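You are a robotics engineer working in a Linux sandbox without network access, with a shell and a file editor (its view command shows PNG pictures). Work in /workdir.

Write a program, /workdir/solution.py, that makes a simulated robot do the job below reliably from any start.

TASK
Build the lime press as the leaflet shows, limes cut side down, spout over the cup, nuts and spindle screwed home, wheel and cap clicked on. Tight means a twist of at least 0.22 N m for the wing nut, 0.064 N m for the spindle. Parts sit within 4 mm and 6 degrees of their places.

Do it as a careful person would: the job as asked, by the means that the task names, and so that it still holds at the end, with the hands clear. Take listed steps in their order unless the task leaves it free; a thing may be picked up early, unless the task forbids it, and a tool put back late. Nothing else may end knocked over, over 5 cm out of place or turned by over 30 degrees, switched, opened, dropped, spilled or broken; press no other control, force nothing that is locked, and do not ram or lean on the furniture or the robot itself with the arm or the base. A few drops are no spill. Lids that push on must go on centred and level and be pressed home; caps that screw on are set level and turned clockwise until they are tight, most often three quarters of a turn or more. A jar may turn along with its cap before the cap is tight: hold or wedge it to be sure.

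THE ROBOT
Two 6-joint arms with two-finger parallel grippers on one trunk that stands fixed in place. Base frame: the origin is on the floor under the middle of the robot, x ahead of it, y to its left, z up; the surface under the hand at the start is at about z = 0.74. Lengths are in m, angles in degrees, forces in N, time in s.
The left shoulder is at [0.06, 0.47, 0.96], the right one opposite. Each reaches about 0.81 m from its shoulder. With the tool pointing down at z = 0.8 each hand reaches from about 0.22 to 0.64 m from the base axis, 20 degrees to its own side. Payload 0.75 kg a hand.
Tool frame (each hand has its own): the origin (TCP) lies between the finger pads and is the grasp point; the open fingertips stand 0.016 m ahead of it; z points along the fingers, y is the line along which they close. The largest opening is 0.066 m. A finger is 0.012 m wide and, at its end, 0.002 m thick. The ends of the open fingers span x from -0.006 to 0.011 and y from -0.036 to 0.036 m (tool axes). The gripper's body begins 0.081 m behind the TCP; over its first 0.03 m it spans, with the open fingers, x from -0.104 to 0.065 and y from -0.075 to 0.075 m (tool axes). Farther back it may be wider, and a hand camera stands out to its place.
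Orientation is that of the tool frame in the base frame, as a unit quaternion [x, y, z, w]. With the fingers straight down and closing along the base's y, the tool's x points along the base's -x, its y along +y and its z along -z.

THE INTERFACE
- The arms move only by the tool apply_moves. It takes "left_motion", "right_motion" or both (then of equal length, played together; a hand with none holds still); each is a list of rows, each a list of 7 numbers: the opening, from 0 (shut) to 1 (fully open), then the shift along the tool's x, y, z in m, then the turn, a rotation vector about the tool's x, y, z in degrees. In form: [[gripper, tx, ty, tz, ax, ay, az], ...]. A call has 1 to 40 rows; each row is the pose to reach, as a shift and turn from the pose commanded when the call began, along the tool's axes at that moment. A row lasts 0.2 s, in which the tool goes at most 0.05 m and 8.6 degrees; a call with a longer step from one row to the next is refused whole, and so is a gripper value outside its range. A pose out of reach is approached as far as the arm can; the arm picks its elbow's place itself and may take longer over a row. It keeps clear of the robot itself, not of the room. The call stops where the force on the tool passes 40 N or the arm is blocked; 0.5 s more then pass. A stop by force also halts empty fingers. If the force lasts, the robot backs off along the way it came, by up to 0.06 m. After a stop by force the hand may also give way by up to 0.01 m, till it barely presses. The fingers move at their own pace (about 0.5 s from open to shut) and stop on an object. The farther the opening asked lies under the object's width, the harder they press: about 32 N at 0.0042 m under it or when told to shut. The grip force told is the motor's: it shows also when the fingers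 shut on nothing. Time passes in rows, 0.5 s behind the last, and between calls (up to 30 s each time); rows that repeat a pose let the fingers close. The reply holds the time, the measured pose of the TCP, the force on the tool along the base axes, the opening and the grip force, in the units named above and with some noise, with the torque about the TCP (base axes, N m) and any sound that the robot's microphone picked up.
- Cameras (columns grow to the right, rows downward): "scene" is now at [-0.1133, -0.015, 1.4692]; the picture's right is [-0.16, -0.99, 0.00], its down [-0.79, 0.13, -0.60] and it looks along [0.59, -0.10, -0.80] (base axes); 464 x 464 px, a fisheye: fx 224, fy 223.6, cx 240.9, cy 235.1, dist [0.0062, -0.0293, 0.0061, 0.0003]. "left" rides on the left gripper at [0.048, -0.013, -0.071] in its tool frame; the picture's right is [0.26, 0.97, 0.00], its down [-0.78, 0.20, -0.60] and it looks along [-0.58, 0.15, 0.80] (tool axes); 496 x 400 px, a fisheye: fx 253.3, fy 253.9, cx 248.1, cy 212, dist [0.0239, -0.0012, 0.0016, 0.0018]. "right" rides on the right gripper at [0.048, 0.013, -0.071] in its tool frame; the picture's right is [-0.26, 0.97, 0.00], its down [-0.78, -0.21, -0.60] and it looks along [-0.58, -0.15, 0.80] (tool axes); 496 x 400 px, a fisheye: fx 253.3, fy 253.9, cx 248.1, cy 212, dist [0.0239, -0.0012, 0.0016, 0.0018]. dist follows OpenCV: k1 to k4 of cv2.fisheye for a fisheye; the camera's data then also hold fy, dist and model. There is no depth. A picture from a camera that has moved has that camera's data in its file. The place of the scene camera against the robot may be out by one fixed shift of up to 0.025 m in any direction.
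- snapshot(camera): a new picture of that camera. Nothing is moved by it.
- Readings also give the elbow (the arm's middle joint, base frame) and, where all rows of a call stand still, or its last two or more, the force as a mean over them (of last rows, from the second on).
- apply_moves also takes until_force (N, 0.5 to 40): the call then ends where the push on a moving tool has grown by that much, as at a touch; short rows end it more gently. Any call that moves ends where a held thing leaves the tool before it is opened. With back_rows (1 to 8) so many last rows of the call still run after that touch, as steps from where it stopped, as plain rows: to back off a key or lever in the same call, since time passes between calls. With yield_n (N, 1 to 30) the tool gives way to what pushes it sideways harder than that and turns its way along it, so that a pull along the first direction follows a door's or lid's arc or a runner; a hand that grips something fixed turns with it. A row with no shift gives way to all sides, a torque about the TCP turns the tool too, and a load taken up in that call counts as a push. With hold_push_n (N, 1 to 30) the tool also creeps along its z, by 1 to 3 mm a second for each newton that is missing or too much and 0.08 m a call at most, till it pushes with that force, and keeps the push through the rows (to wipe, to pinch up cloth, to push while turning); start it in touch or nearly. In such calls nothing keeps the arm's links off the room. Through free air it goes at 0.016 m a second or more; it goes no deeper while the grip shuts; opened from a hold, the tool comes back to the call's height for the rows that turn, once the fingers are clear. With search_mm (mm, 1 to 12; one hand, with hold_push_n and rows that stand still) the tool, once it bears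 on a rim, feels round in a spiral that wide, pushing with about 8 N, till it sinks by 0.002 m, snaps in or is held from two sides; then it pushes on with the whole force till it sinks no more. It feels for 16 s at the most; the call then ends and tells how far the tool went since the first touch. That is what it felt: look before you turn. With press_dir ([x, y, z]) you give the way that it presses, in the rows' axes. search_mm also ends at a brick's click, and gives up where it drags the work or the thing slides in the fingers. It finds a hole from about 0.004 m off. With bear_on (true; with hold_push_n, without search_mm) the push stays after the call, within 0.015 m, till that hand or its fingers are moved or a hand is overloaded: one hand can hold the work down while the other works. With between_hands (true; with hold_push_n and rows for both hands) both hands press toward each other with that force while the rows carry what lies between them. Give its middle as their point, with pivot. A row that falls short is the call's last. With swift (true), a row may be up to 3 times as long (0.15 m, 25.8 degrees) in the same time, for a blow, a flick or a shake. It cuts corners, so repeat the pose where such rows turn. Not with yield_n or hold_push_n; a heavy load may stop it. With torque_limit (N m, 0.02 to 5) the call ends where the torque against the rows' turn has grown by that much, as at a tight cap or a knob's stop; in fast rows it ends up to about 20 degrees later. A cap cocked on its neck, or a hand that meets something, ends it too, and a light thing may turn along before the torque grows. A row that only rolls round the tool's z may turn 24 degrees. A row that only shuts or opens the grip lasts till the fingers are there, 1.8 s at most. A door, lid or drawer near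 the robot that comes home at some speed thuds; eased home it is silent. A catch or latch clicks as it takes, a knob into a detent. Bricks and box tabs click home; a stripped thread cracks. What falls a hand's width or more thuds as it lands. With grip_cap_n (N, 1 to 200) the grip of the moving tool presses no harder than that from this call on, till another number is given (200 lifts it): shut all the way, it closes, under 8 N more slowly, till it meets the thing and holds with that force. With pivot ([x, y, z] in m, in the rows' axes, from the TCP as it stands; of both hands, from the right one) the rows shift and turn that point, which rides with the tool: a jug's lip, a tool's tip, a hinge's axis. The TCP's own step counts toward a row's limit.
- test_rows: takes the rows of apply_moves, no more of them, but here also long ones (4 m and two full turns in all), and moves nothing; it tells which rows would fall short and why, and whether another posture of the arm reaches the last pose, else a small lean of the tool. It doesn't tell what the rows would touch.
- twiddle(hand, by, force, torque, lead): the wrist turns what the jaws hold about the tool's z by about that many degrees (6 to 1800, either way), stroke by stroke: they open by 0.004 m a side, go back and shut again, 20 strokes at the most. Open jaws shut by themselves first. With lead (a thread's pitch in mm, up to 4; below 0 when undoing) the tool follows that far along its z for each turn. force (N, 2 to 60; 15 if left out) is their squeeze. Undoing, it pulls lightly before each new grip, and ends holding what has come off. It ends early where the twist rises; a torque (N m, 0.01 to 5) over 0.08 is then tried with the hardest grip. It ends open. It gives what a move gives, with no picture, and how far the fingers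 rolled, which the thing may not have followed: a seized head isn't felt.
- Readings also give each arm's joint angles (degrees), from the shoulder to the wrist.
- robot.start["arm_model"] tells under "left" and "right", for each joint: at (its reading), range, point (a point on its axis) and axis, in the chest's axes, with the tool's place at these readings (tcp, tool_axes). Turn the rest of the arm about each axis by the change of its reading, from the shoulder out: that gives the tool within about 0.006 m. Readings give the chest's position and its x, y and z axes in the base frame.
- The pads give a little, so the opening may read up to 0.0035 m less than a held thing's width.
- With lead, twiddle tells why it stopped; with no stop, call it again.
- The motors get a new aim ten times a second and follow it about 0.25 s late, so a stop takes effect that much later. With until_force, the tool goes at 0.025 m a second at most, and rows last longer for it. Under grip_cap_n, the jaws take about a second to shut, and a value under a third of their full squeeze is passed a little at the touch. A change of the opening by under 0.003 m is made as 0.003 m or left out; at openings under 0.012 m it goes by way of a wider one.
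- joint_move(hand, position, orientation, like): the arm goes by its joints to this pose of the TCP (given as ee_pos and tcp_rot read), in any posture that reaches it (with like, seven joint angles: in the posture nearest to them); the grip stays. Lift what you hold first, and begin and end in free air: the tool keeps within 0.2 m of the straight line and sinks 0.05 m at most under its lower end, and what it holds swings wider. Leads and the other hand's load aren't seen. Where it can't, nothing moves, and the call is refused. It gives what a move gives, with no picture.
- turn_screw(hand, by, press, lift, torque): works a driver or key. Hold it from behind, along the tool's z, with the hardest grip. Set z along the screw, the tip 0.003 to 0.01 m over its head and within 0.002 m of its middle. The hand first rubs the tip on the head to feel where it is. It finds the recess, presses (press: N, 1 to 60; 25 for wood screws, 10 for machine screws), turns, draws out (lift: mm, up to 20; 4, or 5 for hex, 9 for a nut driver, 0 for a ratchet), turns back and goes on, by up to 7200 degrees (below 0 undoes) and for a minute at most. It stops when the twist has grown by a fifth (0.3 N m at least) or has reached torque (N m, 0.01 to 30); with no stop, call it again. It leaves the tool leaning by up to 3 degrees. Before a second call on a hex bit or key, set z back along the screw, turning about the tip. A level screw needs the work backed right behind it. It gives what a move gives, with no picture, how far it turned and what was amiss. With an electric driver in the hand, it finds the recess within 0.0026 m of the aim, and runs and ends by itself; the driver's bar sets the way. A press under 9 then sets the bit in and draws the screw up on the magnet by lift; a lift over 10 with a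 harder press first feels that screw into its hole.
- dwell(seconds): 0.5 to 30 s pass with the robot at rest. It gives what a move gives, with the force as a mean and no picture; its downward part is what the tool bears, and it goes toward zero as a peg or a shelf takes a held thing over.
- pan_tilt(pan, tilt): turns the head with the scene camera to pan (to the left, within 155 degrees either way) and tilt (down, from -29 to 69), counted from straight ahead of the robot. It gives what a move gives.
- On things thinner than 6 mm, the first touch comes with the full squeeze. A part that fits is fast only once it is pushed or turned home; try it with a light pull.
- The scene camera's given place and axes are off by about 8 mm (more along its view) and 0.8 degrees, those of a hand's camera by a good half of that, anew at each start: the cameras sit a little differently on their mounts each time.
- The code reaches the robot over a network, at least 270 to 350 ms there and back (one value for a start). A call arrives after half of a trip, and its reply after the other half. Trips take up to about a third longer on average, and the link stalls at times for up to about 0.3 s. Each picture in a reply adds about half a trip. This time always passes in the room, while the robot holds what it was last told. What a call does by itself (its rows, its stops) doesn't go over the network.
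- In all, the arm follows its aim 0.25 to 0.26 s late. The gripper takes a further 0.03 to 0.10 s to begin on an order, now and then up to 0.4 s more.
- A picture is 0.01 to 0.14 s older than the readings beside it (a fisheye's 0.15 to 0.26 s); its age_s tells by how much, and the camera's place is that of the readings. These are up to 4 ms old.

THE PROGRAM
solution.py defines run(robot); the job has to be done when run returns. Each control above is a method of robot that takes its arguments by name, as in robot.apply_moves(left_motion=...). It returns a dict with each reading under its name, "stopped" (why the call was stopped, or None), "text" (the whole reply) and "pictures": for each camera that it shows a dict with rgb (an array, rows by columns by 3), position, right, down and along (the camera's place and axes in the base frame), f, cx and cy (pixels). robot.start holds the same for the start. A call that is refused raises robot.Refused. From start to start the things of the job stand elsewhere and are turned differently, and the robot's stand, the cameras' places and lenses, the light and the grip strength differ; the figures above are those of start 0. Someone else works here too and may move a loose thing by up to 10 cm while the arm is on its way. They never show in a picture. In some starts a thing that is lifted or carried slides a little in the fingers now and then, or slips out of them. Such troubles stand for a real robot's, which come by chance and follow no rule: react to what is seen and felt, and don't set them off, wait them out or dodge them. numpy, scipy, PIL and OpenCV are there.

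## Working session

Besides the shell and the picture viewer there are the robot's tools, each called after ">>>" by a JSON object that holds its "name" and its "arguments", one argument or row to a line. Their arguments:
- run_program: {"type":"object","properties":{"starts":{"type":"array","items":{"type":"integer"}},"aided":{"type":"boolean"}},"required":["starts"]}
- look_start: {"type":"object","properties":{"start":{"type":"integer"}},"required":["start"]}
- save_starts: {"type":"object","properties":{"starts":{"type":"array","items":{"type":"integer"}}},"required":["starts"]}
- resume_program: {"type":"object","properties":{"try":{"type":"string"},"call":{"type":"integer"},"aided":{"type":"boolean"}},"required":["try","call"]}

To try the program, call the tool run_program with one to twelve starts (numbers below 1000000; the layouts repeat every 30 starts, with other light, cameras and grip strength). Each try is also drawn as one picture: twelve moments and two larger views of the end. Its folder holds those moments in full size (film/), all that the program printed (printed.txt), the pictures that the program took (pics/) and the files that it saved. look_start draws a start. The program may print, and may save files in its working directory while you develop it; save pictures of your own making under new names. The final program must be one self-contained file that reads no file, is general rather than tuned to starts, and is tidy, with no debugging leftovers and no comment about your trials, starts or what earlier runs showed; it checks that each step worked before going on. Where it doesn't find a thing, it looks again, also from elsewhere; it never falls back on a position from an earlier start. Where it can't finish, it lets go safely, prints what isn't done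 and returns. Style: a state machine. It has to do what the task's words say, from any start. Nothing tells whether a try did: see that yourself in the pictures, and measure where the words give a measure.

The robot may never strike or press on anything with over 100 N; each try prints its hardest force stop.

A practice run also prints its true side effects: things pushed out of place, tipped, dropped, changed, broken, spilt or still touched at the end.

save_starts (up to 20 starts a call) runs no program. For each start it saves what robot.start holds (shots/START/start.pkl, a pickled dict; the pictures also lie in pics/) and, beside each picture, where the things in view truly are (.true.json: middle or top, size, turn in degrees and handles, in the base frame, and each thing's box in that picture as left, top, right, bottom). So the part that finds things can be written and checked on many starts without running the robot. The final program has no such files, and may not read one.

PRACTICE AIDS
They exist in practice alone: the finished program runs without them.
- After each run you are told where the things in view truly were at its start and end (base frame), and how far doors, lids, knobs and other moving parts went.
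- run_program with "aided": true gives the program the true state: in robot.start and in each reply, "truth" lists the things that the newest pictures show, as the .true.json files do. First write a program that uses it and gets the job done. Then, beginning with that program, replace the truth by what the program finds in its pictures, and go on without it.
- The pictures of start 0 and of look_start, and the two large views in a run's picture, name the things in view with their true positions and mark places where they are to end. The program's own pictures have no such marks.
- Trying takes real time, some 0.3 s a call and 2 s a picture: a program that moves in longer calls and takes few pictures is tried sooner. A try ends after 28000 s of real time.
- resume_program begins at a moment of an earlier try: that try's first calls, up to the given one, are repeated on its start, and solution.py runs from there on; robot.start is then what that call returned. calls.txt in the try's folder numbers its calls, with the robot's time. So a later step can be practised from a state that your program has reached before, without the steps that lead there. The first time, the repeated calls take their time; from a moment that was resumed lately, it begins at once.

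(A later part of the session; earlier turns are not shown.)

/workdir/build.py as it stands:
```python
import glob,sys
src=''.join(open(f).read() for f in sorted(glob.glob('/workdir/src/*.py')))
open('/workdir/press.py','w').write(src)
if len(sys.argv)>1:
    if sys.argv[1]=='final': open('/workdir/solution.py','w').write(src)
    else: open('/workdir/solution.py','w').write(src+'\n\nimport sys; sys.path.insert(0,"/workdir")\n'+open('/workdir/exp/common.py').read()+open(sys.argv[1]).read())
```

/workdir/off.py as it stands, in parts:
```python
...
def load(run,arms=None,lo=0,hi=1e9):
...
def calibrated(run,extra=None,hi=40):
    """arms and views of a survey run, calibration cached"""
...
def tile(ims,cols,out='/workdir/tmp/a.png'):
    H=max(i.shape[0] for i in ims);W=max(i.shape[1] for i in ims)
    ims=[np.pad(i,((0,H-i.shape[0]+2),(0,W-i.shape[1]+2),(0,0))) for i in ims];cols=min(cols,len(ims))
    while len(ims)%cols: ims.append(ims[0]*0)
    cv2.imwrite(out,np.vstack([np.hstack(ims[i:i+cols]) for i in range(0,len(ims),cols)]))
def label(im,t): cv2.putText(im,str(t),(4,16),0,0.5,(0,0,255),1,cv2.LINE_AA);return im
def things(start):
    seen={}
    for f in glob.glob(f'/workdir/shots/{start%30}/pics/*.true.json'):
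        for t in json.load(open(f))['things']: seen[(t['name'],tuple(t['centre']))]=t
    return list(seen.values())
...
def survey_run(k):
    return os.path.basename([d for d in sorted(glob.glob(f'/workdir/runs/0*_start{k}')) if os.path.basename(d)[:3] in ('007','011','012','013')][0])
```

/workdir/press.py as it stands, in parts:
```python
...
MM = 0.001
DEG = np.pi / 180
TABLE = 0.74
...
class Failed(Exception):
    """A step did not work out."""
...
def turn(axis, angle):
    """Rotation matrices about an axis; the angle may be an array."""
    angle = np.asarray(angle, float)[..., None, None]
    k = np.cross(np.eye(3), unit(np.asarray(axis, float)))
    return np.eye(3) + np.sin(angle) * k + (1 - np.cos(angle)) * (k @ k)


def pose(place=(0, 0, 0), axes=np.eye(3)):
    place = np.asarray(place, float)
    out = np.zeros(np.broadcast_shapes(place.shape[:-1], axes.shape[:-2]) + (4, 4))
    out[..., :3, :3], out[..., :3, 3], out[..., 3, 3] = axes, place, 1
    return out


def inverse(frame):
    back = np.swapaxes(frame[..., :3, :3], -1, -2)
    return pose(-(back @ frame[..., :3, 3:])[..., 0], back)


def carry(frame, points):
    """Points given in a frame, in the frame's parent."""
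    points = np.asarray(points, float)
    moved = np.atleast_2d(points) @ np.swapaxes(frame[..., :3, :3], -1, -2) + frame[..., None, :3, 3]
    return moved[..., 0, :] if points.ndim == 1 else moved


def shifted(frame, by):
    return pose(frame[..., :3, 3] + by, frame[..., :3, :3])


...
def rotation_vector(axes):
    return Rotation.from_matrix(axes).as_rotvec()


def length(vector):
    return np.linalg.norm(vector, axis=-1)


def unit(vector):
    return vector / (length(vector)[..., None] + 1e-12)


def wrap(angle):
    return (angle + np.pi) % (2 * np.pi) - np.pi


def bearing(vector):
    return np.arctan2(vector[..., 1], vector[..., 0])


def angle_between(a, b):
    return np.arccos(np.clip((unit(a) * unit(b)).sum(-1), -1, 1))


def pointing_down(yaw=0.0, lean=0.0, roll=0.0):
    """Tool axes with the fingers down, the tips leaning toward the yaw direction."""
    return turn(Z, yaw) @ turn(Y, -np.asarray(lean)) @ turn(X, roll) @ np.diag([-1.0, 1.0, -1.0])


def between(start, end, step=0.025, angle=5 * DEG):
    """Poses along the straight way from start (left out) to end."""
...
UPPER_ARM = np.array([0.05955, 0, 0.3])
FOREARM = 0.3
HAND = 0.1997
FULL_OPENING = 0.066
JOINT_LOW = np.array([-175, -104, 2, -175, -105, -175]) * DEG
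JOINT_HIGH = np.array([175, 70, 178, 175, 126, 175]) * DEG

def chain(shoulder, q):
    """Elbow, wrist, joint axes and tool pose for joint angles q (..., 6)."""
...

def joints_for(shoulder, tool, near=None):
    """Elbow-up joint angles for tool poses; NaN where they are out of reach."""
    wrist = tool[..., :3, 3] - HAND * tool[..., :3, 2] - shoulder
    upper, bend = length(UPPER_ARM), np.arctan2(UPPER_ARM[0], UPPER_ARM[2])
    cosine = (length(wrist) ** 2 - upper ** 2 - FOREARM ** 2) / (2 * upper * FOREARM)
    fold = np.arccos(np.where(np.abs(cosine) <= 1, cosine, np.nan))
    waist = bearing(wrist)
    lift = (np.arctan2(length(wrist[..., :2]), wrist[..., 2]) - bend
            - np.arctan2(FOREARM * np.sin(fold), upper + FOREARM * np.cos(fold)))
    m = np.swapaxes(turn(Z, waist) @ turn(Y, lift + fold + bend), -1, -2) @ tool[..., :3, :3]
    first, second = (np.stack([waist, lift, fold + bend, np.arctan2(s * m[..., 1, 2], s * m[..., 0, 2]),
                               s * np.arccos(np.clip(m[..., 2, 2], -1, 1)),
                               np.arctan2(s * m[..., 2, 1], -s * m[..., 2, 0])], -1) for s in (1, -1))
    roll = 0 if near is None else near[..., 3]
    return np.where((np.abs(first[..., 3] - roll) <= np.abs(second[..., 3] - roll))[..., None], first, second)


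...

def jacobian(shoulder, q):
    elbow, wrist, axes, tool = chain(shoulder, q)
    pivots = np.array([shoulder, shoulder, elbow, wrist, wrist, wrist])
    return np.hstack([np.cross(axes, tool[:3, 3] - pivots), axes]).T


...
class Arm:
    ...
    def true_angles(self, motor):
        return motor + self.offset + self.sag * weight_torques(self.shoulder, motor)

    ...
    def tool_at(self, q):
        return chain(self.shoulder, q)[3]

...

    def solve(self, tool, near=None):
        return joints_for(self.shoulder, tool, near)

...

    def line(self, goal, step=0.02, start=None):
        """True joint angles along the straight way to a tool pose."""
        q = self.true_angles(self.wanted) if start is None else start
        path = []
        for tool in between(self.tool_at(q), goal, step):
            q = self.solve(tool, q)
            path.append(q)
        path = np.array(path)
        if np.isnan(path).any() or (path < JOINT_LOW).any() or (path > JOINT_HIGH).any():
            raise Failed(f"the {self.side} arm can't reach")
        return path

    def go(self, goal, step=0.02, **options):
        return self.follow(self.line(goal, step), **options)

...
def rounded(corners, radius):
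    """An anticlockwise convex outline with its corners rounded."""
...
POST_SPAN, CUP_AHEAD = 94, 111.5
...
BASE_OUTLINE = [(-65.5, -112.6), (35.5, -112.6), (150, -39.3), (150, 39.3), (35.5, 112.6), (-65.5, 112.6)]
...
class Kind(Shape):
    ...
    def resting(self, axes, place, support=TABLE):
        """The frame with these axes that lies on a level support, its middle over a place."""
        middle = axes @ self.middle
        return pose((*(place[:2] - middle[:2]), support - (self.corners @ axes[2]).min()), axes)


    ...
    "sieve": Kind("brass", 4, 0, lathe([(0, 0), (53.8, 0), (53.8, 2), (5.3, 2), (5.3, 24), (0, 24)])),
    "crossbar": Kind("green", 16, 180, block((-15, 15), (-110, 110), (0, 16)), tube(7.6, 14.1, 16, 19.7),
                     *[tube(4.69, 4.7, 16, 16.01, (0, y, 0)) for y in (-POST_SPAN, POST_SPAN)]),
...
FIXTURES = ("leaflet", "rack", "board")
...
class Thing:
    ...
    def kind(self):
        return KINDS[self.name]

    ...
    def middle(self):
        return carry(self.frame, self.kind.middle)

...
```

```bash
cd /workdir; python3 - <<'EOF'
s=open('src/10_arm.py').read()
old=s[s.index('def joints_for'):s.index('def jacobian')]
new='''def joints_for(shoulder, tool):
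    """Joint angles for tool poses, with the elbow up and the wrist bent down; NaN where they are out of reach."""
    wrist = tool[..., :3, 3] - HAND * tool[..., :3, 2] - shoulder
    upper, bend = length(UPPER_ARM), np.arctan2(UPPER_ARM[0], UPPER_ARM[2])
    cosine = (length(wrist) ** 2 - upper ** 2 - FOREARM ** 2) / (2 * upper * FOREARM)
    fold = np.arccos(np.where(np.abs(cosine) <= 1, cosine, np.nan))
    waist = bearing(wrist)
    lift = (np.arctan2(length(wrist[..., :2]), wrist[..., 2]) - bend
            - np.arctan2(FOREARM * np.sin(fold), upper + FOREARM * np.cos(fold)))
    m = np.swapaxes(turn(Z, waist) @ turn(Y, lift + fold + bend), -1, -2) @ tool[..., :3, :3]
    return np.stack([waist, lift, fold + bend, np.arctan2(m[..., 1, 2], m[..., 0, 2]),
                     np.arccos(np.clip(m[..., 2, 2], -1, 1)), np.arctan2(m[..., 2, 1], -m[..., 2, 0])], -1)


def joint_margin(q):
    """Angle left to the nearest joint limit, the stretched elbow or the straight wrist."""
    return np.nan_to_num(np.minimum(q - JOINT_LOW, JOINT_HIGH - q).min(-1), nan=-1)


'''
s=s.replace(old,new)
s=s.replace('''JOINT_LOW = np.array([-175, -104, 2, -175, -105, -175]) * DEG
JOINT_HIGH = np.array([175, 70, 178, 175, 126, 175]) * DEG''','''JOINT_LOW = np.array([-120, -100, 22, -130, 6, -170]) * DEG
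JOINT_HIGH = np.array([120, 68, 172, 130, 122, 170]) * DEG
WRIST_REACH = 0.585''')
s=s.replace('''    def solve(self, tool, near=None):
        return joints_for(self.shoulder, tool, near)''','''    def solve(self, tool):
        return joints_for(self.shoulder, tool)''')
old=s[s.index('    def line('):s.index('    def go(')]
new='''    def line(self, goal, step=0.02):
        """True joint angles along the straight way to a tool pose."""
        path = self.solve(between(self.tool_at(self.true_angles(self.wanted)), goal, step))
        if joint_margin(path).min() < -3 * DEG:
            raise Failed(f"the {self.side} arm can't reach")
        return path

'''
s=s.replace(old,new)
open('src/10_arm.py','w').write(s)
EOF
cat > src/55_grasps.py <<'EOF'


# ---------------------------------------------------------------- grasps and seats

PAD_MIDDLE, FINGER_END = 3.2, 16
SLIGHT = (0, -10, 10, -20, 20, -30, 30, -40, 40, 50)
ALL_ROUND = (0, *[sign * lean for lean in (15, 30, 40, 50, 60, 75, 90, 105, 120, 135) for sign in (-1, 1)])


@dataclass(eq=False)
class Grasp:
    """The tool's pose in a part's frame, the width between the pads, and the cost of seating the part with it."""
    tool: np.ndarray
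    width: float
    seating: float


def pinches(at, width, depth, leans, seating=30, yaws=(0,), cost=0.0):
    """Grasps about a point of a part (mm), the fingertips a depth beyond it; the part can be seated with those
    that lean less than the given angle."""
    return [Grasp(pose(axes=turn(Z, yaw * DEG)) @ pose(np.array(at) * MM, pointing_down(0, lean * DEG))
                  @ pose(np.array([-PAD_MIDDLE, 0, depth - FINGER_END]) * MM), width * MM,
                  cost + (lean / 25) ** 2 if abs(lean) <= seating else np.inf) for lean in leans for yaw in yaws]


def wall_pinches(radius, height, width, depth, yaws):
    return [grasp for side in (1, -1) for grasp in pinches(
        (0, side * radius, height), width, depth, SLIGHT, yaws=[yaw - side * 90 for yaw in yaws])]


GRASPS = {
    "cup": pinches((0, 0, 32), 50.5, 6, ALL_ROUND),
    "strainer": pinches((0, 0, 18), 55, 5.5, SLIGHT),
    "pan": wall_pinches(75, 22, 2, 9, range(40, 321, 20)),
    "ring": wall_pinches(57.5, 41, 3.5, 10, [0]),
    "sieve": pinches((0, 0, 16), 10.6, 8, SLIGHT),
    "lime": pinches((0, 0, 6), 44, 3, SLIGHT),
    "plate": pinches((0, 0, 27), 23, 9, SLIGHT),
    "sleeve": pinches((0, 0, 39), 17.8, 8, SLIGHT, 10) + pinches((0, 0, 36), 17.8, 4, ALL_ROUND[5:], -1),
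    "crossbar": pinches((0, 0, 9), 30, 6, SLIGHT, 10),
    "washer": pinches((0, 0, 2), 21.2, 1.2, SLIGHT[:7], 10),
    "nut": pinches((0, 0, 6.5), 16.9, 4.5, SLIGHT[:7], 0, [90]) + pinches((0, 0, 16), 39, 4, ALL_ROUND, -1),
    "spindle": pinches((0, 0, 77), 9.2, 8, [0]) + pinches((0, 0, 53.5), 28, 5, ALL_ROUND, 50, cost=1),
    "wheel": pinches((0, 0, 8), 55.8, 5, SLIGHT, 10),
    "cap": pinches((0, 0, 9), 17.6, 5, ALL_ROUND, 10),
}


def symmetries(name):
    """The turns of a part's frame that leave the part as it is."""
    count = {"pan": 1, "crossbar": 2, "nut": 2}.get(name, 24)
    return pose(axes=turn(Z, np.arange(count) * 2 * np.pi / count))


@dataclass(eq=False)
class Seat:
    """Where a part belongs (mm, in the base's frame), and how far above that it begins to go in."""
    name: str
    place: tuple
    entry: float

    def on(self, base):
        return base.frame @ pose(np.array(self.place) * MM)


POSTS = (-POST_SPAN, POST_SPAN)
SEATS = [Seat("cup", (CUP_AHEAD, 0, 12), 3), Seat("strainer", (CUP_AHEAD, 0, 41), 11), Seat("pan", (0, 0, 66), 6),
         Seat("ring", (0, 0, 75), 8), Seat("sieve", (0, 0, 75), 50),
         *[Seat("lime", turn(Z, yaw * DEG) @ (30, 0, 77), 0) for yaw in (0, 120, 240)],
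         Seat("plate", (0, 0, 102.6), 23), *[Seat("sleeve", (0, y, 112), 83) for y in POSTS],
         Seat("crossbar", (0, 0, 162), 33), *[Seat("washer", (0, y, 178), 17) for y in POSTS],
         *[Seat("nut", (0, y, 181), 14) for y in POSTS],
         Seat("spindle", (0, 0, 140), 42), Seat("wheel", (0, 0, 201), 27), Seat("cap", (0, 0, 217), 11)]
EOF
cat > src/60_plan.py <<'EOF'


# ---------------------------------------------------------------- keeping clear

def skin(sections, spacing):
    """Points (m) on a solid given in mm by its cross-sections: z, least and most x, least and most y."""
    sections, points = np.array(sections, float), []
    for z in np.linspace(sections[0, 0], sections[-1, 0], int(np.ptp(sections[:, 0]) / spacing) + 2):
        x0, x1, y0, y1 = (np.interp(-z, -sections[:, 0], column) for column in sections[:, 1:].T)
        xs, ys = (np.linspace(low, high, int((high - low) / 9) + 2) for low, high in ((x0, x1), (y0, y1)))
        points += [(x, y, z) for x in xs for y in ys if z == sections[0, 0] or x in (x0, x1) or y in (y0, y1)]
    return np.array(points) * MM


FINGER = skin([(16, -1.3, 9, 0, 2.3), (-36, -21, 23, 5, 25), (-50, -26, 28, 6, 26), (-70, -23, 23, 6, 26)], 6)
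GRIPPER = np.concatenate([skin(sections, 12) for sections in (
    [(-70, -26, 26, -80, 80), (-104, -26, 26, -80, 80)], [(-68, 30, 62, -27, 27), (-82, 30, 70, -27, 27)],
    [(-91, -95, -30, -27, 27), (-108, -109, -30, -27, 27), (-135, -111, -30, -27, 27)],
    [(-128, -38, 38, -38, 38), (-210, -38, 38, -38, 38)])])
MARGINS = np.array([0, 2, 4, 7, 11, 18])
MAP_CORNER, MAP_SIZE = np.array([0, -0.85]), (960, 1800)


def hand_points(opening):
    finger = FINGER + [0, opening / 2, 0]
    return np.concatenate([finger, finger * [1, -1, 1], GRIPPER])


def map_cells(points):
    return tuple(np.clip((points[..., k] - MAP_CORNER[k]) / MM + 0.5, 0, MAP_SIZE[k] - 1).astype(np.int32)
                 for k in range(2))


def height_map(things):
    """The height of the things over the table in cells of a millimetre, in steps of a tenth."""
    heights = np.zeros(MAP_SIZE, np.int16)
    for thing in things:
        points = np.concatenate([thing.points, carry(thing.frame, thing.kind.edge_points)])
        np.maximum.at(heights, map_cells(points), ((points[:, 2] - TABLE) / MM * 10).astype(np.int16))
    return cv2.morphologyEx(heights, cv2.MORPH_CLOSE, np.ones((7, 7), np.uint8))


def widened(image, by):
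    return cv2.dilate(image, cv2.getStructuringElement(cv2.MORPH_ELLIPSE, (2 * by + 1, 2 * by + 1)))


class Terrain:
    """What stands on the table and the robot's own trunk, as height maps widened by several margins."""

    def __init__(self, things, arms):
        heights = height_map(things)
        heights[:175] = np.maximum(heights[:175], 1050)
        for arm in arms:
            cv2.circle(heights, tuple(int(cell) for cell in map_cells(arm.shoulder)[::-1]), 110, 2700, -1)
        self.maps = [heights]
        for step in np.diff(MARGINS):
            self.maps.append(widened(self.maps[-1], int(step)))

    def gaps(self, points, level=0):
        """How high points are over what lies under them."""
        return points[..., 2] - TABLE - self.maps[level][map_cells(points)] * (MM / 10)

    def room(self, arm, q, points):
        """The widest margin (mm) that points riding on the tool have in each posture, or -1."""
        elbow, wrist, _, tools = chain(arm.shoulder, q)
        along, across = np.array(list(itertools.product(np.linspace(0, 0.6, 8), (-0.025, 0, 0.025)))).T[..., None]
        sideways = unit(np.cross(elbow - wrist, Z))
        forearm = wrist[:, None] + along * (elbow - wrist)[:, None] + across * sideways[:, None] - 0.05 * Z
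        room = np.full(len(q), -1)
        for first in range(0, len(q), 1000):
            left = np.arange(first, min(first + 1000, len(q)))
            left = left[self.gaps(forearm[left], -1).min(1) > 0]
            placed = carry(tools[left].astype(np.float32), points).astype(np.float32)
            for level, margin in enumerate(MARGINS):
                clear = self.gaps(placed, level).min(1, initial=1) > -1.2 * MM
                left, placed = left[clear], placed[clear]
                room[left] = margin
        return room


def raised(arm, q, height):
    """The posture with the tool at a height, drawn toward the shoulder as far as the reach demands."""
    tool = arm.tool_at(q)
    tool[2, 3] = max(height, tool[2, 3])
    wrist = tool[:3, 3] - HAND * tool[:3, 2] - arm.shoulder
    most = np.sqrt(max(max(WRIST_REACH, length(chain(arm.shoulder, q)[1] - arm.shoulder)) ** 2 - wrist[2] ** 2, 0))
    tool[:2, 3] -= unit(wrist[:2]) * max(length(wrist[:2]) - most, 0)
    up = arm.solve(tool)
    up[5] = q[5] + wrap(up[5] - q[5])
    return np.clip(up, np.minimum(JOINT_LOW, q), np.maximum(JOINT_HIGH, q))


def joint_line(arm, start, end, step=0.028):
    """Postures between two, the first left out."""
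    tools = arm.tool_at(np.linspace(start, end, 9))
    way = length(np.diff(tools[:, :3, 3], axis=0)).sum()
    swing = length(rotation_vector(np.swapaxes(tools[:-1, :3, :3], 1, 2) @ tools[1:, :3, :3])).sum()
    return np.linspace(start, end, int(max(way / step, swing / (7 * DEG))) + 2)[1:]


def route(arm, start, goal, terrain, points):
    """Postures that take points riding on the tool up, over whatever is in the way, and down to a goal."""
    heights = [arm.tool_at(q)[2, 3] for q in (start, goal)]
    for level in max(heights) + np.array([0, 0.025, 0.05, 0.08, 0.11, 0.15, 0.19, 0.24, 0.3]):
        up, down = ([raised(arm, q, z) for z in np.linspace(low, level, int((level - low) / 0.025) + 2)]
                    for q, low in zip((start, goal), heights))
        if np.isnan([up[-1], down[-1]]).any():
            break
        across = joint_line(arm, up[-1], down[-1], 0.015)
        lowest = terrain.gaps(carry(arm.tool_at(across), points), -1).min()
        if lowest > 14 * MM and terrain.room(arm, np.array([*up[1:], *across, *down[1:]]), points).min() >= 0:
            rise, fall = (leg[1:] if level > low + 2 * MM else [] for leg, low in zip((up, down), heights))
            return np.array([*rise, *rise[-1:], *joint_line(arm, up[-1], down[-1]), *fall[::-1], goal])
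    raise Failed(f"the {arm.side} arm has no free way")


# ---------------------------------------------------------------- planning transfers

FINGER_GAP, RELEASE_GAP = 6 * MM, 2.5 * MM


def opening_for(grasp, gap=FINGER_GAP):
    return min(grasp.width + 2 * gap, FULL_OPENING)


def posture_cost(arm, tools, rise):
    """How awkward it is for an arm to come down by a height onto tool poses."""
    q, above_q = arm.solve(tools), arm.solve(shifted(tools, rise * Z))
    margin = np.minimum(joint_margin(q), joint_margin(above_q)) / DEG
    lean = angle_between(tools[..., :3, 2], -Z) / DEG
    cost = (np.maximum(20 - margin, 0) / 10) ** 2 + (lean / 40) ** 2 + (q[..., 3] / 1.5) ** 2 + (q[..., 5] / 4) ** 2
    return q, np.where(margin > 2, cost, np.inf)


def grasp_costs(arm, name, frames, terrain, gap=FINGER_GAP, rise=0.04):
    """For each frame of a part and each grasp, the least cost over the part's symmetries, and that symmetry."""
    grasps = GRASPS[name]
    tools = frames[:, None, None] @ symmetries(name)[:, None] @ np.array([grasp.tool for grasp in grasps])
    costs = np.full(tools.shape[:3], np.inf)
    for index, grasp in enumerate(grasps):
        level = np.abs(tools[:, :, index, 2, 1]) < 0.35
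        level &= (tools[:, :, index, 2, 2] < -0.45)
        q, cost = posture_cost(arm, tools[:, :, index][level], rise)
        able = np.isfinite(cost)
        room = terrain.room(arm, q[able], hand_points(opening_for(grasp, gap)))
        cost[able] += np.where(room < 0, np.inf, 12 / (room + 2.0))
        costs[:, :, index][level] = cost + (tools[:, :, index, 2, 1][level] / 0.1) ** 2
    return costs.min(1), costs.argmin(1)


def free_spots(thing, taken, area):
    """Places on the table where a thing has room whichever way it is turned."""
    free = cv2.distanceTransform((~taken).astype(np.uint8), cv2.DIST_L2, 3) * MM
    radius = 0.03 if thing.name == "crossbar" else thing.kind.radius
    inset = min(radius + 0.015, 0.06)
    spots = np.array(list(itertools.product(np.arange(area[0, 0] + inset, area[1, 0], 0.025),
                                            np.arange(area[0, 1], area[1, 1], 0.025))))
    spare = free[map_cells(spots)] - radius
    return spots[spare > 8 * MM], np.minimum(spare[spare > 8 * MM], 0.04)


def staging_frames(thing, arms, taken, area):
    """Ways to put a thing down for a while: where both arms reach, near the building arm, and near the thing."""
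    spots, spare = free_spots(thing, taken, area)
    reach = np.array([length(spots - arm.shoulder[:2]) for arm in arms])
    ranks = (reach.max(0), np.abs(reach[0] - 0.42) + 0.3 * length(spots - thing.middle[:2]),
             length(spots - thing.middle[:2]) + np.maximum(reach.min(0) - 0.5, 0))
    chosen = {index for rank, count in zip(ranks, (7, 4, 3)) for index in np.argsort(rank - 1.5 * spare)[:count]}
    frames = []
    for rest in thing.kind.rests:
        upright = rest[2, 2] > 0.99
        if upright and thing.name == "spindle":
            continue
        sweep = 2 * np.pi / (len(symmetries(thing.name)) if upright else 1)
        for index, yaw in itertools.product(chosen, np.arange(0, sweep - DEG, 30 * DEG)):
            frame = thing.kind.resting(turn(Z, yaw) @ rest, spots[index])
            points = carry(frame, thing.kind.corners)
            if points[:, 0].min() > area[0, 0] and not taken[map_cells(carry(frame, thing.kind.points))].any():
                frames.append(frame)
    return np.array(frames).reshape(-1, 4, 4)


@dataclass
class Transfer:
    """One arm takes a thing by a grasp and puts it down; the turns pick among the thing's symmetries."""
    arm: Arm
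    thing: Thing
    grasp: Grasp
    start_turn: np.ndarray
    goal: np.ndarray
    seat: Seat = None


def plan_transfer(thing, seat, base, arms, terrain, staging, at_once=True):
    """The first of the cheapest transfers that bring a thing to its seat, by way of staging frames if need be."""
    name, grasps, turns = thing.name, GRASPS[thing.name], symmetries(thing.name)
    frames = np.concatenate([thing.frame[None], staging])
    seating = np.array([grasp.seating for grasp in grasps])
    goal = shifted(seat.on(base), Z * (seat.entry * MM if name in ("nut", "spindle") else 0))
    rise = 0.03 + seat.on(base)[2, 3] + seat.entry * MM - goal[2, 3]
    last, last_turn = grasp_costs(arms[0], name, goal[None], terrain, RELEASE_GAP, rise)
    last = last[0] + seating if at_once else seating
    costs, best_turns = zip(*[grasp_costs(arm, name, frames, terrain) for arm in arms])
    direct = costs[0] + last
    remaining = direct.min(1)
    moves = np.array([(cost[:, None] + cost).min(-1) for cost in costs]) + 5
    moves += 2 * length(frames[:, None, :3, 3] - frames[:, :3, 3])
    moves[:, :, 0] = np.inf
    for _ in range(2):
        remaining = np.minimum(remaining, (moves + remaining).min((0, 2)))
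    first = moves[:, 0] + remaining
    if at_once and direct[0].min() <= first.min() and np.isfinite(direct[0].min()):
        g = direct[0].argmin()
        return Transfer(arms[0], thing, grasps[g], turns[best_turns[0][0, g]], goal @ turns[last_turn[0, g]], seat)
    if not np.isfinite(first.min()):
        raise Failed(f"no hand can bring the {name} to its place")
    a, f = np.unravel_index(first.argmin(), first.shape)
    g = (costs[a][0] + costs[a][f]).argmin()
    return Transfer(arms[a], thing, grasps[g], turns[best_turns[a][0, g]], frames[f] @ turns[best_turns[a][f, g]])


# ---------------------------------------------------------------- planning where the base stands

ROD_HOLD = 168


def base_awkwardness(frames, arm):
    """How far the building arm is from easy reach of a base; infinite where it can't work on it."""
    spots = carry(frames, np.array([(0, 0, 0), (0, -POST_SPAN, 0), (0, POST_SPAN, 0), (CUP_AHEAD, 0, 0)]) * MM)
    reach = length(spots[..., :2] - arm.shoulder[:2])
    spare = np.minimum(np.array([0.515, 0.53, 0.53, 0.57]) - reach, reach - 0.27).min(-1)
    return np.where(spare > 0, (np.maximum(0.05 - spare, 0) / 0.02) ** 2, np.inf)


def slide(start, end, count=12):
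    """Frames of the base on its way over the table."""
    share = np.linspace(0, 1, count)
    swing = wrap(bearing(end[:3, 0]) - bearing(start[:3, 0]))
    return pose(start[:3, 3] + share[:, None] * (end - start)[:3, 3], turn(Z, share * swing) @ start[:3, :3])


def swept(frames):
    """The cells that the base's plate covers on its way, with a margin that grows along it."""
    cover = np.zeros(MAP_SIZE, np.uint8)
    outline = np.column_stack([rounded(BASE_OUTLINE, 20), np.zeros(42)]) * MM
    for frame, margin in zip(frames, np.linspace(2, 16, len(frames))):
        corners = np.column_stack(map_cells(carry(frame, outline))[::-1])
        cv2.fillConvexPoly(cover, corners, 1)
        cv2.polylines(cover, [corners], True, 1, 2 * int(margin))
    return cover > 0


def rod_holds(frames, arms, terrain):
    """The cost, and for each arm the tool's pose in the base's frame, of the best two-handed hold along a way."""
    options = []
    for arm in arms:
        holds = np.array([grasp.tool for y in POSTS for yaw in range(0, 360, 15) for grasp in [
            Grasp(pose((0, y * MM, 0), turn(Z, yaw * DEG)) @ pinch.tool, 0, 0)
            for pinch in pinches((0, 0, ROD_HOLD), 7.6, 8, (35, 45, 55))]])
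        q, cost = posture_cost(arm, frames[::len(frames) // 4, None] @ holds, 0.045)
        cost = cost.max(0)
        for index in np.flatnonzero(np.isfinite(cost)):
            if terrain.room(arm, q[:, index], hand_points(0.03)).min() < MARGINS[-2]:
                cost[index] = np.inf
        options.append([(cost[index], holds[index]) for index in np.argsort(cost)[:12] if np.isfinite(cost[index])])
    hand = hand_points(0.03)[::6]
    for (a, first), (b, second) in sorted(itertools.product(*options), key=lambda pair: pair[0][0] + pair[1][0]):
        if length(carry(first, hand)[:, None] - carry(second, hand)).min() > 0.035:
            return a + b, (first, second)
    return np.inf, None


def plan_drag(base, things, arms, area):
    """Frames that take the base to where the left arm can build on it, with the least to clear out of the way."""
    fixtures = [thing for thing in things if thing.name in FIXTURES]
    loose = [thing for thing in things if thing.name not in (*FIXTURES, "base")]
    terrain = Terrain(fixtures, arms)
    grid = np.array(list(itertools.product(np.arange(0.28, 0.6, 0.015), np.arange(0, 0.4, 0.015),
                                           np.arange(-90, 91, 10) * DEG)))
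    ends = pose(np.column_stack([grid[:, :2], np.full(len(grid), base.frame[2, 3])]),
                turn(Z, grid[:, 2]) @ base.frame[:3, :3])
    cost = base_awkwardness(ends, arms[0]) + 12 * length(grid[:, :2] - base.frame[:2, 3]) + 1.5 * grid[:, 2] ** 2
    cost[carry(ends, base.kind.corners[::9])[..., 0].min(1) < area[0, 0] - 0.005] = np.inf
    best = (np.inf, None)
    for index in np.argsort(cost)[:150]:
        if cost[index] >= best[0]:
            break
        frames = slide(base.frame, ends[index])
        cover = swept(frames)
        if any(cover[map_cells(thing.points)].any() for thing in fixtures) and \
                any(swept(frames[[-1] * 2])[map_cells(thing.points)].any() for thing in fixtures):
            continue
        total = cost[index] + 2 * sum(cover[map_cells(thing.points)].any() for thing in loose)
        if total < best[0]:
            best = min(best, (total + rod_holds(frames, arms, terrain)[0], frames), key=lambda pair: pair[0])
    if best[1] is None:
        raise Failed("there is no way to bring the base within reach")
    return best[1]
EOF
python3 build.py
cat > dry.py <<'EOF'
"""kinematic dry run of the planners"""
import off,det,press as P,numpy as np,sys,time,pickle,cv2
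from press import *
def draw(things,extra,out):
    h=P.height_map(things);im=cv2.applyColorMap(np.clip(np.sqrt(np.maximum(h,0))*5,0,255).astype(np.uint8),cv2.COLORMAP_TURBO)
    if extra is not None: im[extra]=im[extra]//2+100
    return cv2.resize(im[150:850,350:1600][::-1,::-1],None,fx=.4,fy=.4,interpolation=cv2.INTER_AREA)
def dry(k,verbose=False):
    arms,_=off.calibrated(off.survey_run(k));things=det.things(k);edge=pickle.load(open(f'tmp/det{k}.pkl','rb'))[1]
    base=things[0];ys=[t.middle[1] for t in things];area=np.array([[edge,min(ys)],[0.68,max(ys)+.05]])
    t0=time.time();frames=plan_drag(base,things,arms,area);cover=swept(frames);c,holds=rod_holds(frames,arms,Terrain([t for t in things if t.name in FIXTURES],arms))
    line=f'{k}: base {base.frame[:2,3].round(2)} {bearing(base.frame[:3,0])/DEG:.0f} -> {frames[-1][:2,3].round(2)} {bearing(frames[-1][:3,0])/DEG:.0f} hold {c:.1f} awk {base_awkwardness(frames[-1],arms[0]):.1f} {time.time()-t0:.0f}s |'
    im=[off.label(draw(things,cover,None),k)]
    Q={a.side:a.solve(pose((0.3,0.4*a.sign,1.03),pointing_down())) for a in arms}
    def do(th,seat,keep=None):
        others=[t for t in things if t is not th];terr=Terrain(others,arms);taken=terr.maps[0]>0
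        if keep is not None: taken=taken|keep
        tr=plan_transfer(th,seat,base,arms,terr,staging_frames(th,arms,taken,area),keep is None)
        a=tr.arm;t1=th.frame@tr.start_turn@tr.grasp.tool;t2=tr.goal@tr.grasp.tool;hp=hand_points(opening_for(tr.grasp))
        q1=a.solve(shifted(t1,Z*.04));r1=route(a,Q[a.side],q1,Terrain(things,arms),hp)
        q2=a.solve(shifted(t2,Z*(.03+(tr.seat.entry*MM if tr.seat and th.name not in('nut','spindle') else 0))))
        r2=route(a,q1,q2,terr,np.concatenate([hp,carry(inverse(tr.grasp.tool),th.kind.points[::4])]));Q[a.side]=q2
        rm=[terr.room(a,a.solve(t)[None],hand_points(opening_for(tr.grasp,g)))[0] for t,g in((t1,FINGER_GAP),(t2,RELEASE_GAP))]
        th.frame=tr.seat.on(base) if tr.seat else tr.goal;th.built=tr.seat is not None
        ln=[angle_between(t[:3,2],-Z)/DEG for t in(t1,t2)]
        if verbose: print(th.name,a.side,'seat' if tr.seat else th.frame[:3,3],'lean',np.round(ln),'room',rm,'q',np.round(a.solve(t1)/DEG),np.round(a.solve(t2)/DEG),len(r1),len(r2),'top',a.tool_at(r2)[:,2,3].max().round(2))
        return f' {th.name}{a.side[0].upper()}'+(f'{max(ln):.0f}' if max(ln)>25 else '')+(f'!{min(rm)}' if min(rm)<4 else '')
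    n=0
    try:
        for th in things:
            if th.name not in (*FIXTURES,'base') and cover[map_cells(th.points)].any(): line+=do(th,next(s for s in SEATS if s.name==th.name),cover);n+=1
        base.frame=frames[-1];line+=' ||';im.append(draw(things,None,None))
        for seat in SEATS:
            c=[t for t in things if t.name==seat.name and not t.built]
            if not c: line+=f' NO-{seat.name}';continue
            th=min(c,key=lambda t:length(t.middle-arms[0].shoulder))
            for _ in range(4):
                s=do(th,seat);n+=1
                if verbose or not th.built or '!' in s or s[-1].isdigit(): line+=s
                if th.built: break
    except Failed as e: line+=f' FAILED {th.name} {e}'
    print(line,n,f'{time.time()-t0:.0f}s',flush=True)
    cv2.imwrite(f'tmp/dry{k}.png',np.hstack(im))
if __name__=='__main__':
    ks=eval(sys.argv[1])
    for k in ks:
        try: dry(k,len(ks)==1)
        except Failed as e: print(k,'FAILED',e)
EOF
python3 dry.py "[0]"
```

```text
pan left [0.646 0.446 0.74 ] lean [1. 0.] room [np.int64(18), np.int64(18)] q [-16.  26. 117.  -1.  38. -49.] [  2.  48.  72.   0.  60. -58.] 15 14 top 0.84
cup left seat lean [1. 0.] room [np.int64(18), np.int64(18)] q [-73.  58.  49.   0.  74. -72.] [-32.  21. 118.  -0.  41.  -4.] 41 25 top 0.92
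strainer left seat lean [1. 0.] room [np.int64(18), np.int64(18)] q [-47.  18. 131.   0.  32.  -2.] [-32.  19. 118.  -0.  44.  -4.] 6 8 top 0.85
pan left seat lean [10. 10.] room [np.int64(18), np.int64(18)] q [-9. 51. 67. -2. 53. 12.] [-35.  20. 109. -10.  44.  50.] 25 25 top 0.99
ring left seat lean [0. 0.] room [np.int64(18), np.int64(18)] q [ -8.  28. 106.  -0.  46.  -6.] [-37.  24.  96.  -0.  60.  36.] 19 26 top 1.01
sieve left seat lean [1. 0.] room [np.int64(18), np.int64(18)] q [ 18.  15. 139.  -3.  26. -10.] [-32.  32.  87.  -0.  61.  42.] 20 27 top 0.98
lime left seat lean [22. 20.] room [np.int64(18), np.int64(0)] q [-57.  40.  94. -17.  63. -31.] [-31.  41.  74.  -1.  85.  -2.] 20 21 top 0.94
lime right [ 0.277 -0.079  0.74 ] lean [14. 10.] room [np.int64(18), np.int64(18)] q [ 48.  23. 125.  20.  40.  46.] [61. 43. 84.  0. 63.  1.] 18 13 top 0.81
lime left seat lean [20. 20.] room [np.int64(18), np.int64(0)] q [-66.  51.  71. -12.  41.  33.] [-27.  29.  95. -24.  48.  76.] 30 28 top 0.98
lime right [ 0.302 -0.004  0.74 ] lean [1. 0.] room [np.int64(18), np.int64(18)] q [ 12.  32. 107.  -1.  42.  -3.] [63. 50. 70.  0. 60.  3.] 17 18 top 0.8
lime left seat lean [20. 20.] room [np.int64(18), np.int64(0)] q [-63.  41.  92.   3.  28.  -5.] [-36.  30.  94.  24.  51. -82.] 25 29 top 0.98
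plate left seat lean [10. 10.] room [np.int64(18), np.int64(18)] q [-24.  10. 146.   2.  34.   6.] [-31.  36.  73.  -1.  81.  -3.] 21 18 top 0.95
sleeve left [ 0.303 -0.004  0.74 ] lean [30. 30.] room [np.int64(18), np.int64(18)] q [-44.  57.  55.   2.  37.  -3.] [-57.  36.  97. -38.  26.  65.] 15 11 top 0.83
sleeve left seat lean [0. 0.] room [np.int64(18), np.int64(7)] q [-63.  48.  67.   0.  65.  -3.] [-20.  28.  82.  -0.  70.  38.] 13 24 top 1.01
sleeve right [ 0.253 -0.029  0.74 ] lean [0. 0.] room [np.int64(18), np.int64(18)] q [ 49.  27. 109.  -0.  44.   7.] [66. 39. 85.  0. 56.  6.] 11 8 top 0.83
sleeve left seat lean [0. 0.] room [np.int64(18), np.int64(7)] q [-69.  49.  66.   0.  65.   6.] [-43.  30.  78.  -0.  72.   1.] 25 19 top 1.01
crossbar right [ 0.281 -0.004  0.74 ] lean [1. 0.] room [np.int64(18), np.int64(18)] q [ 40.  31. 108.  -1.  40.  42.] [64. 48. 74.  0. 58. 34.] 11 11 top 0.8
crossbar left seat lean [0. 0.] room [np.int64(18), np.int64(18)] q [-65.  49.  72.   0.  59.  85.] [-31.  26.  81.  -0.  73.  -3.] 26 28 top 0.99
washer right [ 0.287 -0.004  0.74 ] lean [4. 0.] room [np.int64(18), np.int64(18)] q [ 32.  37.  93.   4.  48. -45.] [64. 49. 72.  0. 59.  4.] 13 13 top 0.81
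washer left seat lean [0. 0.] room [np.int64(18), np.int64(7)] q [-64.  50.  70.   0.  60.  -4.] [-20.  26.  78.  -0.  76.  -6.] 20 25 top 0.98
washer right [ 0.287 -0.004  0.74 ] lean [5. 0.] room [np.int64(18), np.int64(18)] q [26. 37. 93.  5. 53. 38.] [64. 49. 72.  0. 59.  4.] 16 15 top 0.81
washer left seat lean [0. 0.] room [np.int64(18), np.int64(7)] q [-64.  50.  70.   0.  60.  -4.] [-43.  28.  75.  -0.  78.   1.] 24 18 top 0.98
nut right [ 0.296 -0.004  0.74 ] lean [40. 50.] room [np.int64(7), np.int64(18)] q [ 42.  42.  95. -56.  48. 119.] [45. 47. 93. 71. 51. 53.] 18 22 top 0.86
nut left seat lean [0. 0.] room [np.int64(18), np.int64(18)] q [-64.  50.  69.   0.  60.  86.] [-19.  24.  76.  -0.  79. -81.] 25 41 top 0.98
nut right [ 0.296 -0.004  0.74 ] lean [41. 50.] room [np.int64(18), np.int64(18)] q [ 31.  29. 133. -66.  46. -30.] [  46.   47.   92.   71.   51. -127.] 36 25 top 0.85
nut left seat lean [0. 0.] room [np.int64(18), np.int64(18)] q [-64.  50.  69.   0.  60.  86.] [-43.  26.  73.  -0.  80.  75.] 40 17 top 0.98
spindle right [ 0.295 -0.048  0.75 ] lean [26. 20.] room [np.int64(18), np.int64(18)] q [ 11.  54.  65.  19.  41. -45.] [ 60.  41.  90.  18.  33. -44.] 23 24 top 0.83
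spindle left seat lean [45. 40.] room [np.int64(18), np.int64(18)] q [ -53.   39.  110. -105.   26.  -46.] [-33.   0. 114.   6.  26.  -9.] 44 33 top 1.04
wheel right [ 0.28  -0.004  0.74 ] lean [20. 20.] room [np.int64(18), np.int64(18)] q [ 26.  20. 139.   1.  42.   0.] [56. 49. 75. 23. 60. 74.] 21 17 top 0.8
wheel left seat lean [0. 0.] room [np.int64(18), np.int64(18)] q [-65.  49.  71.   0.  60.  -5.] [-31.  24.  76.  -0.  80.  -3.] 22 22 top 1.02
cap right [ 0.289 -0.004  0.74 ] lean [0. 0.] room [np.int64(18), np.int64(18)] q [53. 46. 77. -0. 57. -7.] [64. 49. 72.  0. 59.  4.] 17 6 top 0.8
cap left seat lean [0. 0.] room [np.int64(18), np.int64(4)] q [-64.  50.  69.   0.  61.  -4.] [-31.  23.  74.  -0.  83.  -3.] 21 22 top 1.02
0: base [0.44 0.09] -178 -> [0.46 0.22] 152 hold 2.6 awk 0.0 28s | panL || cupL strainerL panL ringL sieveL limeL!0 limeR limeL!0 limeR limeL!0 plateL sleeveL30 sleeveL sleeveR sleeveL crossbarR crossbarL washerR washerL washerR washerL nutR50 nutL nutR50 nutL spindleR26 spindleL45 wheelR wheelL capR capL 32 87s
```

```bash
cd /workdir; python3 - <<'EOF'
s=open('src/60_plan.py').read()
old=s[s.index('def swept('):s.index('def rod_holds')]
new='''def swept(frames, points):
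    """Which points the base's plate passes over on its way, with a margin that grows along it."""
    corners = np.array(rounded(BASE_OUTLINE, 20))[::3] * MM
    normals = unit(np.roll(corners, -1, 0) - corners)[:, ::-1] * [1, -1]
    inside = np.zeros(len(points), bool)
    for back, margin in zip(inverse(frames), np.linspace(4 * MM, 18 * MM, len(frames))):
        inside |= (carry(back, points)[:, :2] @ normals.T - (corners * normals).sum(1)).max(1) < margin
    return inside


def swept_cells(frames):
    cells = np.argwhere(np.ones((MAP_SIZE[0] // 4, MAP_SIZE[1] // 4))) * 4 * MM + MAP_CORNER + 2 * MM
    inside = swept(frames, np.column_stack([cells, np.full(len(cells), TABLE)]))
    return np.kron(inside.reshape(MAP_SIZE[0] // 4, -1), np.ones((4, 4), bool))


'''
s=s.replace(old,new)
s=s[:s.index('def plan_drag')]+'''def plan_drag(base, things, arms, area):
    """Frames that take the base to where the left arm can build on it, with the least to clear out of the way."""
    grid = np.array(list(itertools.product(np.arange(0.28, 0.6, 0.015), np.arange(0, 0.4, 0.015),
                                           np.arange(-90, 91, 10) * DEG)))
    ends = pose(np.column_stack([grid[:, :2], np.full(len(grid), base.frame[2, 3])]),
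                turn(Z, grid[:, 2]) @ base.frame[:3, :3])
    rods = carry(ends, np.array([(0, y, 0) for y in POSTS]) * MM)
    stretch = np.maximum(length(rods[..., :2] - arms[1].shoulder[:2]).min(1) - 0.67, 0)
    cost = (base_awkwardness(ends, arms[0]) + (stretch / 0.025) ** 2
            + 12 * length(grid[:, :2] - base.frame[:2, 3]) + 1.5 * grid[:, 2] ** 2)
    cost[carry(ends, base.kind.corners[::9])[..., 0].min(1) < area[0, 0] - 0.005] = np.inf
    others = [thing for thing in things if thing is not base]
    outlines = [thing.points[::len(thing.points) // 150 + 1] for thing in others]
    owners = np.repeat(np.arange(len(others)), [len(outline) for outline in outlines])
    tolls = np.array([np.inf if thing.name in FIXTURES else 2 for thing in others])
    tried = [index for index in np.argsort(cost)[:500] if np.isfinite(cost[index])]
    for index in tried:
        cost[index] += tolls[np.unique(owners[swept(slide(base.frame, ends[index]), np.concatenate(outlines))])].sum()
    terrain = Terrain([thing for thing in others if thing.name in FIXTURES], arms)
    for index in sorted(tried, key=lambda index: cost[index])[:40]:
        frames = slide(base.frame, ends[index])
        if np.isfinite(cost[index]) and rod_holds(frames, arms, terrain)[0] < 9:
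            return frames
    raise Failed("there is no way to bring the base within reach")
'''
open('src/60_plan.py','w').write(s)
s=open('dry.py').read().replace('cover=swept(frames)','cover=swept_cells(frames)');open('dry.py','w').write(s)
EOF
python3 build.py; cat > par.sh <<'EOF'
export OMP_NUM_THREADS=1 OPENBLAS_NUM_THREADS=1
python3 $1 "list($2)[::2]" > tmp/p0.txt 2>&1 & python3 $1 "list($2)[1::2]" > tmp/p1.txt 2>&1; wait; cat tmp/p0.txt tmp/p1.txt | sort -n
EOF
timeout 570 bash par.sh dry.py "range(0,16)"
```

```text
0: base [0.44 0.09] -178 -> [0.46 0.2 ] 142 hold 1.9 awk 1.1 4s | panL || FAILED lime no hand can bring the lime to its place 6 25s
1: base [ 0.48 -0.01] 176 -> [0.43 0.2 ] 146 hold 1.8 awk 0.0 4s | FAILED pan no hand can bring the pan to its place 0 6s
2: base [0.56 0.08] -177 -> [0.4  0.15] 143 hold 1.8 awk 0.1 3s | strainerL spindleL || FAILED lime no hand can bring the lime to its place 7 14s
3: base [0.48 0.09] -180 -> [0.39 0.15] 150 hold 1.9 awk 0.2 5s | panL strainerL FAILED spindle no hand can bring the spindle to its place 2 10s
4: base [ 0.47 -0.02] -87 -> [0.39 0.2 ] -67 hold 2.6 awk 0.1 5s | FAILED pan no hand can bring the pan to its place 0 6s
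5: base [ 0.51 -0.02] 175 -> [0.43 0.18] 145 hold 1.8 awk 0.1 3s | panL plateL strainerL || FAILED lime no hand can bring the lime to its place 8 14s
6: base [ 0.47 -0.01] -180 -> [0.45 0.2 ] 150 hold 1.8 awk 0.3 3s | FAILED pan no hand can bring the pan to its place 0 5s
7: base [ 0.45 -0.01] -176 -> [0.43 0.2 ] 154 hold 1.9 awk 0.1 4s | FAILED pan no hand can bring the pan to its place 0 7s
8: base [0.57 0.09] 180 -> [0.45 0.2 ] 140 hold 2.4 awk 0.2 3s | plateL strainerL nutL50 || FAILED lime no hand can bring the lime to its place 8 13s
9: base [0.47 0.04] -180 -> [0.36 0.15] 160 hold 1.9 awk 0.1 4s | plateL strainerL || cupL31 limeL!0 limeR limeL!0 limeR limeL!0 sleeveR31 sleeveR crossbarR washerR washerR nutR50 nutR50 FAILED spindle no hand can bring the spindle to its place 27 34s
10: base [0.48 0.15] 175 -> [0.45 0.2 ] 145 hold 1.8 awk 0.2 3s | || limeL27!0 limeR limeL!0 limeR limeL!0 sleeveR sleeveR crossbarR washerR washerR nutL50 nutR nutR50 spindleR spindleL45 wheelR capR 32 43s
11: base [0.46 0.01] 180 -> [0.45 0.2 ] 150 hold 1.8 awk 0.3 2s | FAILED pan no hand can bring the pan to its place 0 4s
12: base [ 0.38 -0.06] 92 -> [0.33 0.09] 122 hold 1.7 awk 0.0 4s | plateL strainerL || cupR FAILED lime no hand can bring the lime to its place 8 19s
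13: base [0.47 0.04] 180 -> [0.34 0.11] 140 hold 1.9 awk 0.2 2s | strainerL || cupL30 FAILED lime no hand can bring the lime to its place 6 10s
14: base [0.55 0.06] -179 -> [0.4  0.21] 171 hold 1.8 awk 0.0 3s | FAILED pan no hand can bring the pan to its place 0 5s
15: base [0.52 0.12] -95 -> [0.39 0.18] -75 hold 2.1 awk 0.4 3s | panL plateL strainerL || limeL32!0 limeR limeL!0 limeR limeL!0 sleeveR sleeveR32 crossbarR washerR washerR nutR50 nutR50 spindleR spindleL45 wheelR 33 53s
```

```bash
cd /workdir; ls src; python3 - <<'EOF'
import cv2,numpy as np,off
import dry,det,pickle
from press import *
ims=[]
for k in (1,4,6,7,11,14):
    arms,_=off.calibrated(off.survey_run(k));things=det.things(k);edge=pickle.load(open(f'tmp/det{k}.pkl','rb'))[1]
    base=things[0];ys=[t.middle[1] for t in things];area=np.array([[edge,min(ys)],[0.68,max(ys)+.05]])
    fr=plan_drag(base,things,arms,area);cov=swept_cells(fr)
    pan=[t for t in things if t.name=='pan'][0];terr=Terrain([t for t in things if t is not pan],arms)
    print(k,area.round(2).tolist(),len(free_spots(pan,(terr.maps[0]>0)|cov,area)[0]),pan.kind.radius)
    ims.append(off.label(dry.draw(things,cov,None),k))
off.tile(ims,3)
EOF
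```

```text
00_head.py
10_arm.py
15_shapes.py
16_parts.py
20_view.py
30_calib.py
40_fit.py
50_find.py
55_grasps.py
60_plan.py
1 [[0.21, -0.53], [0.68, 0.51]] 0 0.10380240844990062
4 [[0.26, -0.57], [0.68, 0.44]] 0 0.10380240844990062
6 [[0.21, -0.53], [0.68, 0.48]] 0 0.10380240844990062
7 [[0.2, -0.53], [0.68, 0.5]] 5 0.10380240844990062
11 [[0.22, -0.5], [0.68, 0.56]] 1 0.10380240844990062
14 [[0.25, -0.49], [0.68, 0.54]] 0 0.10380240844990062
```

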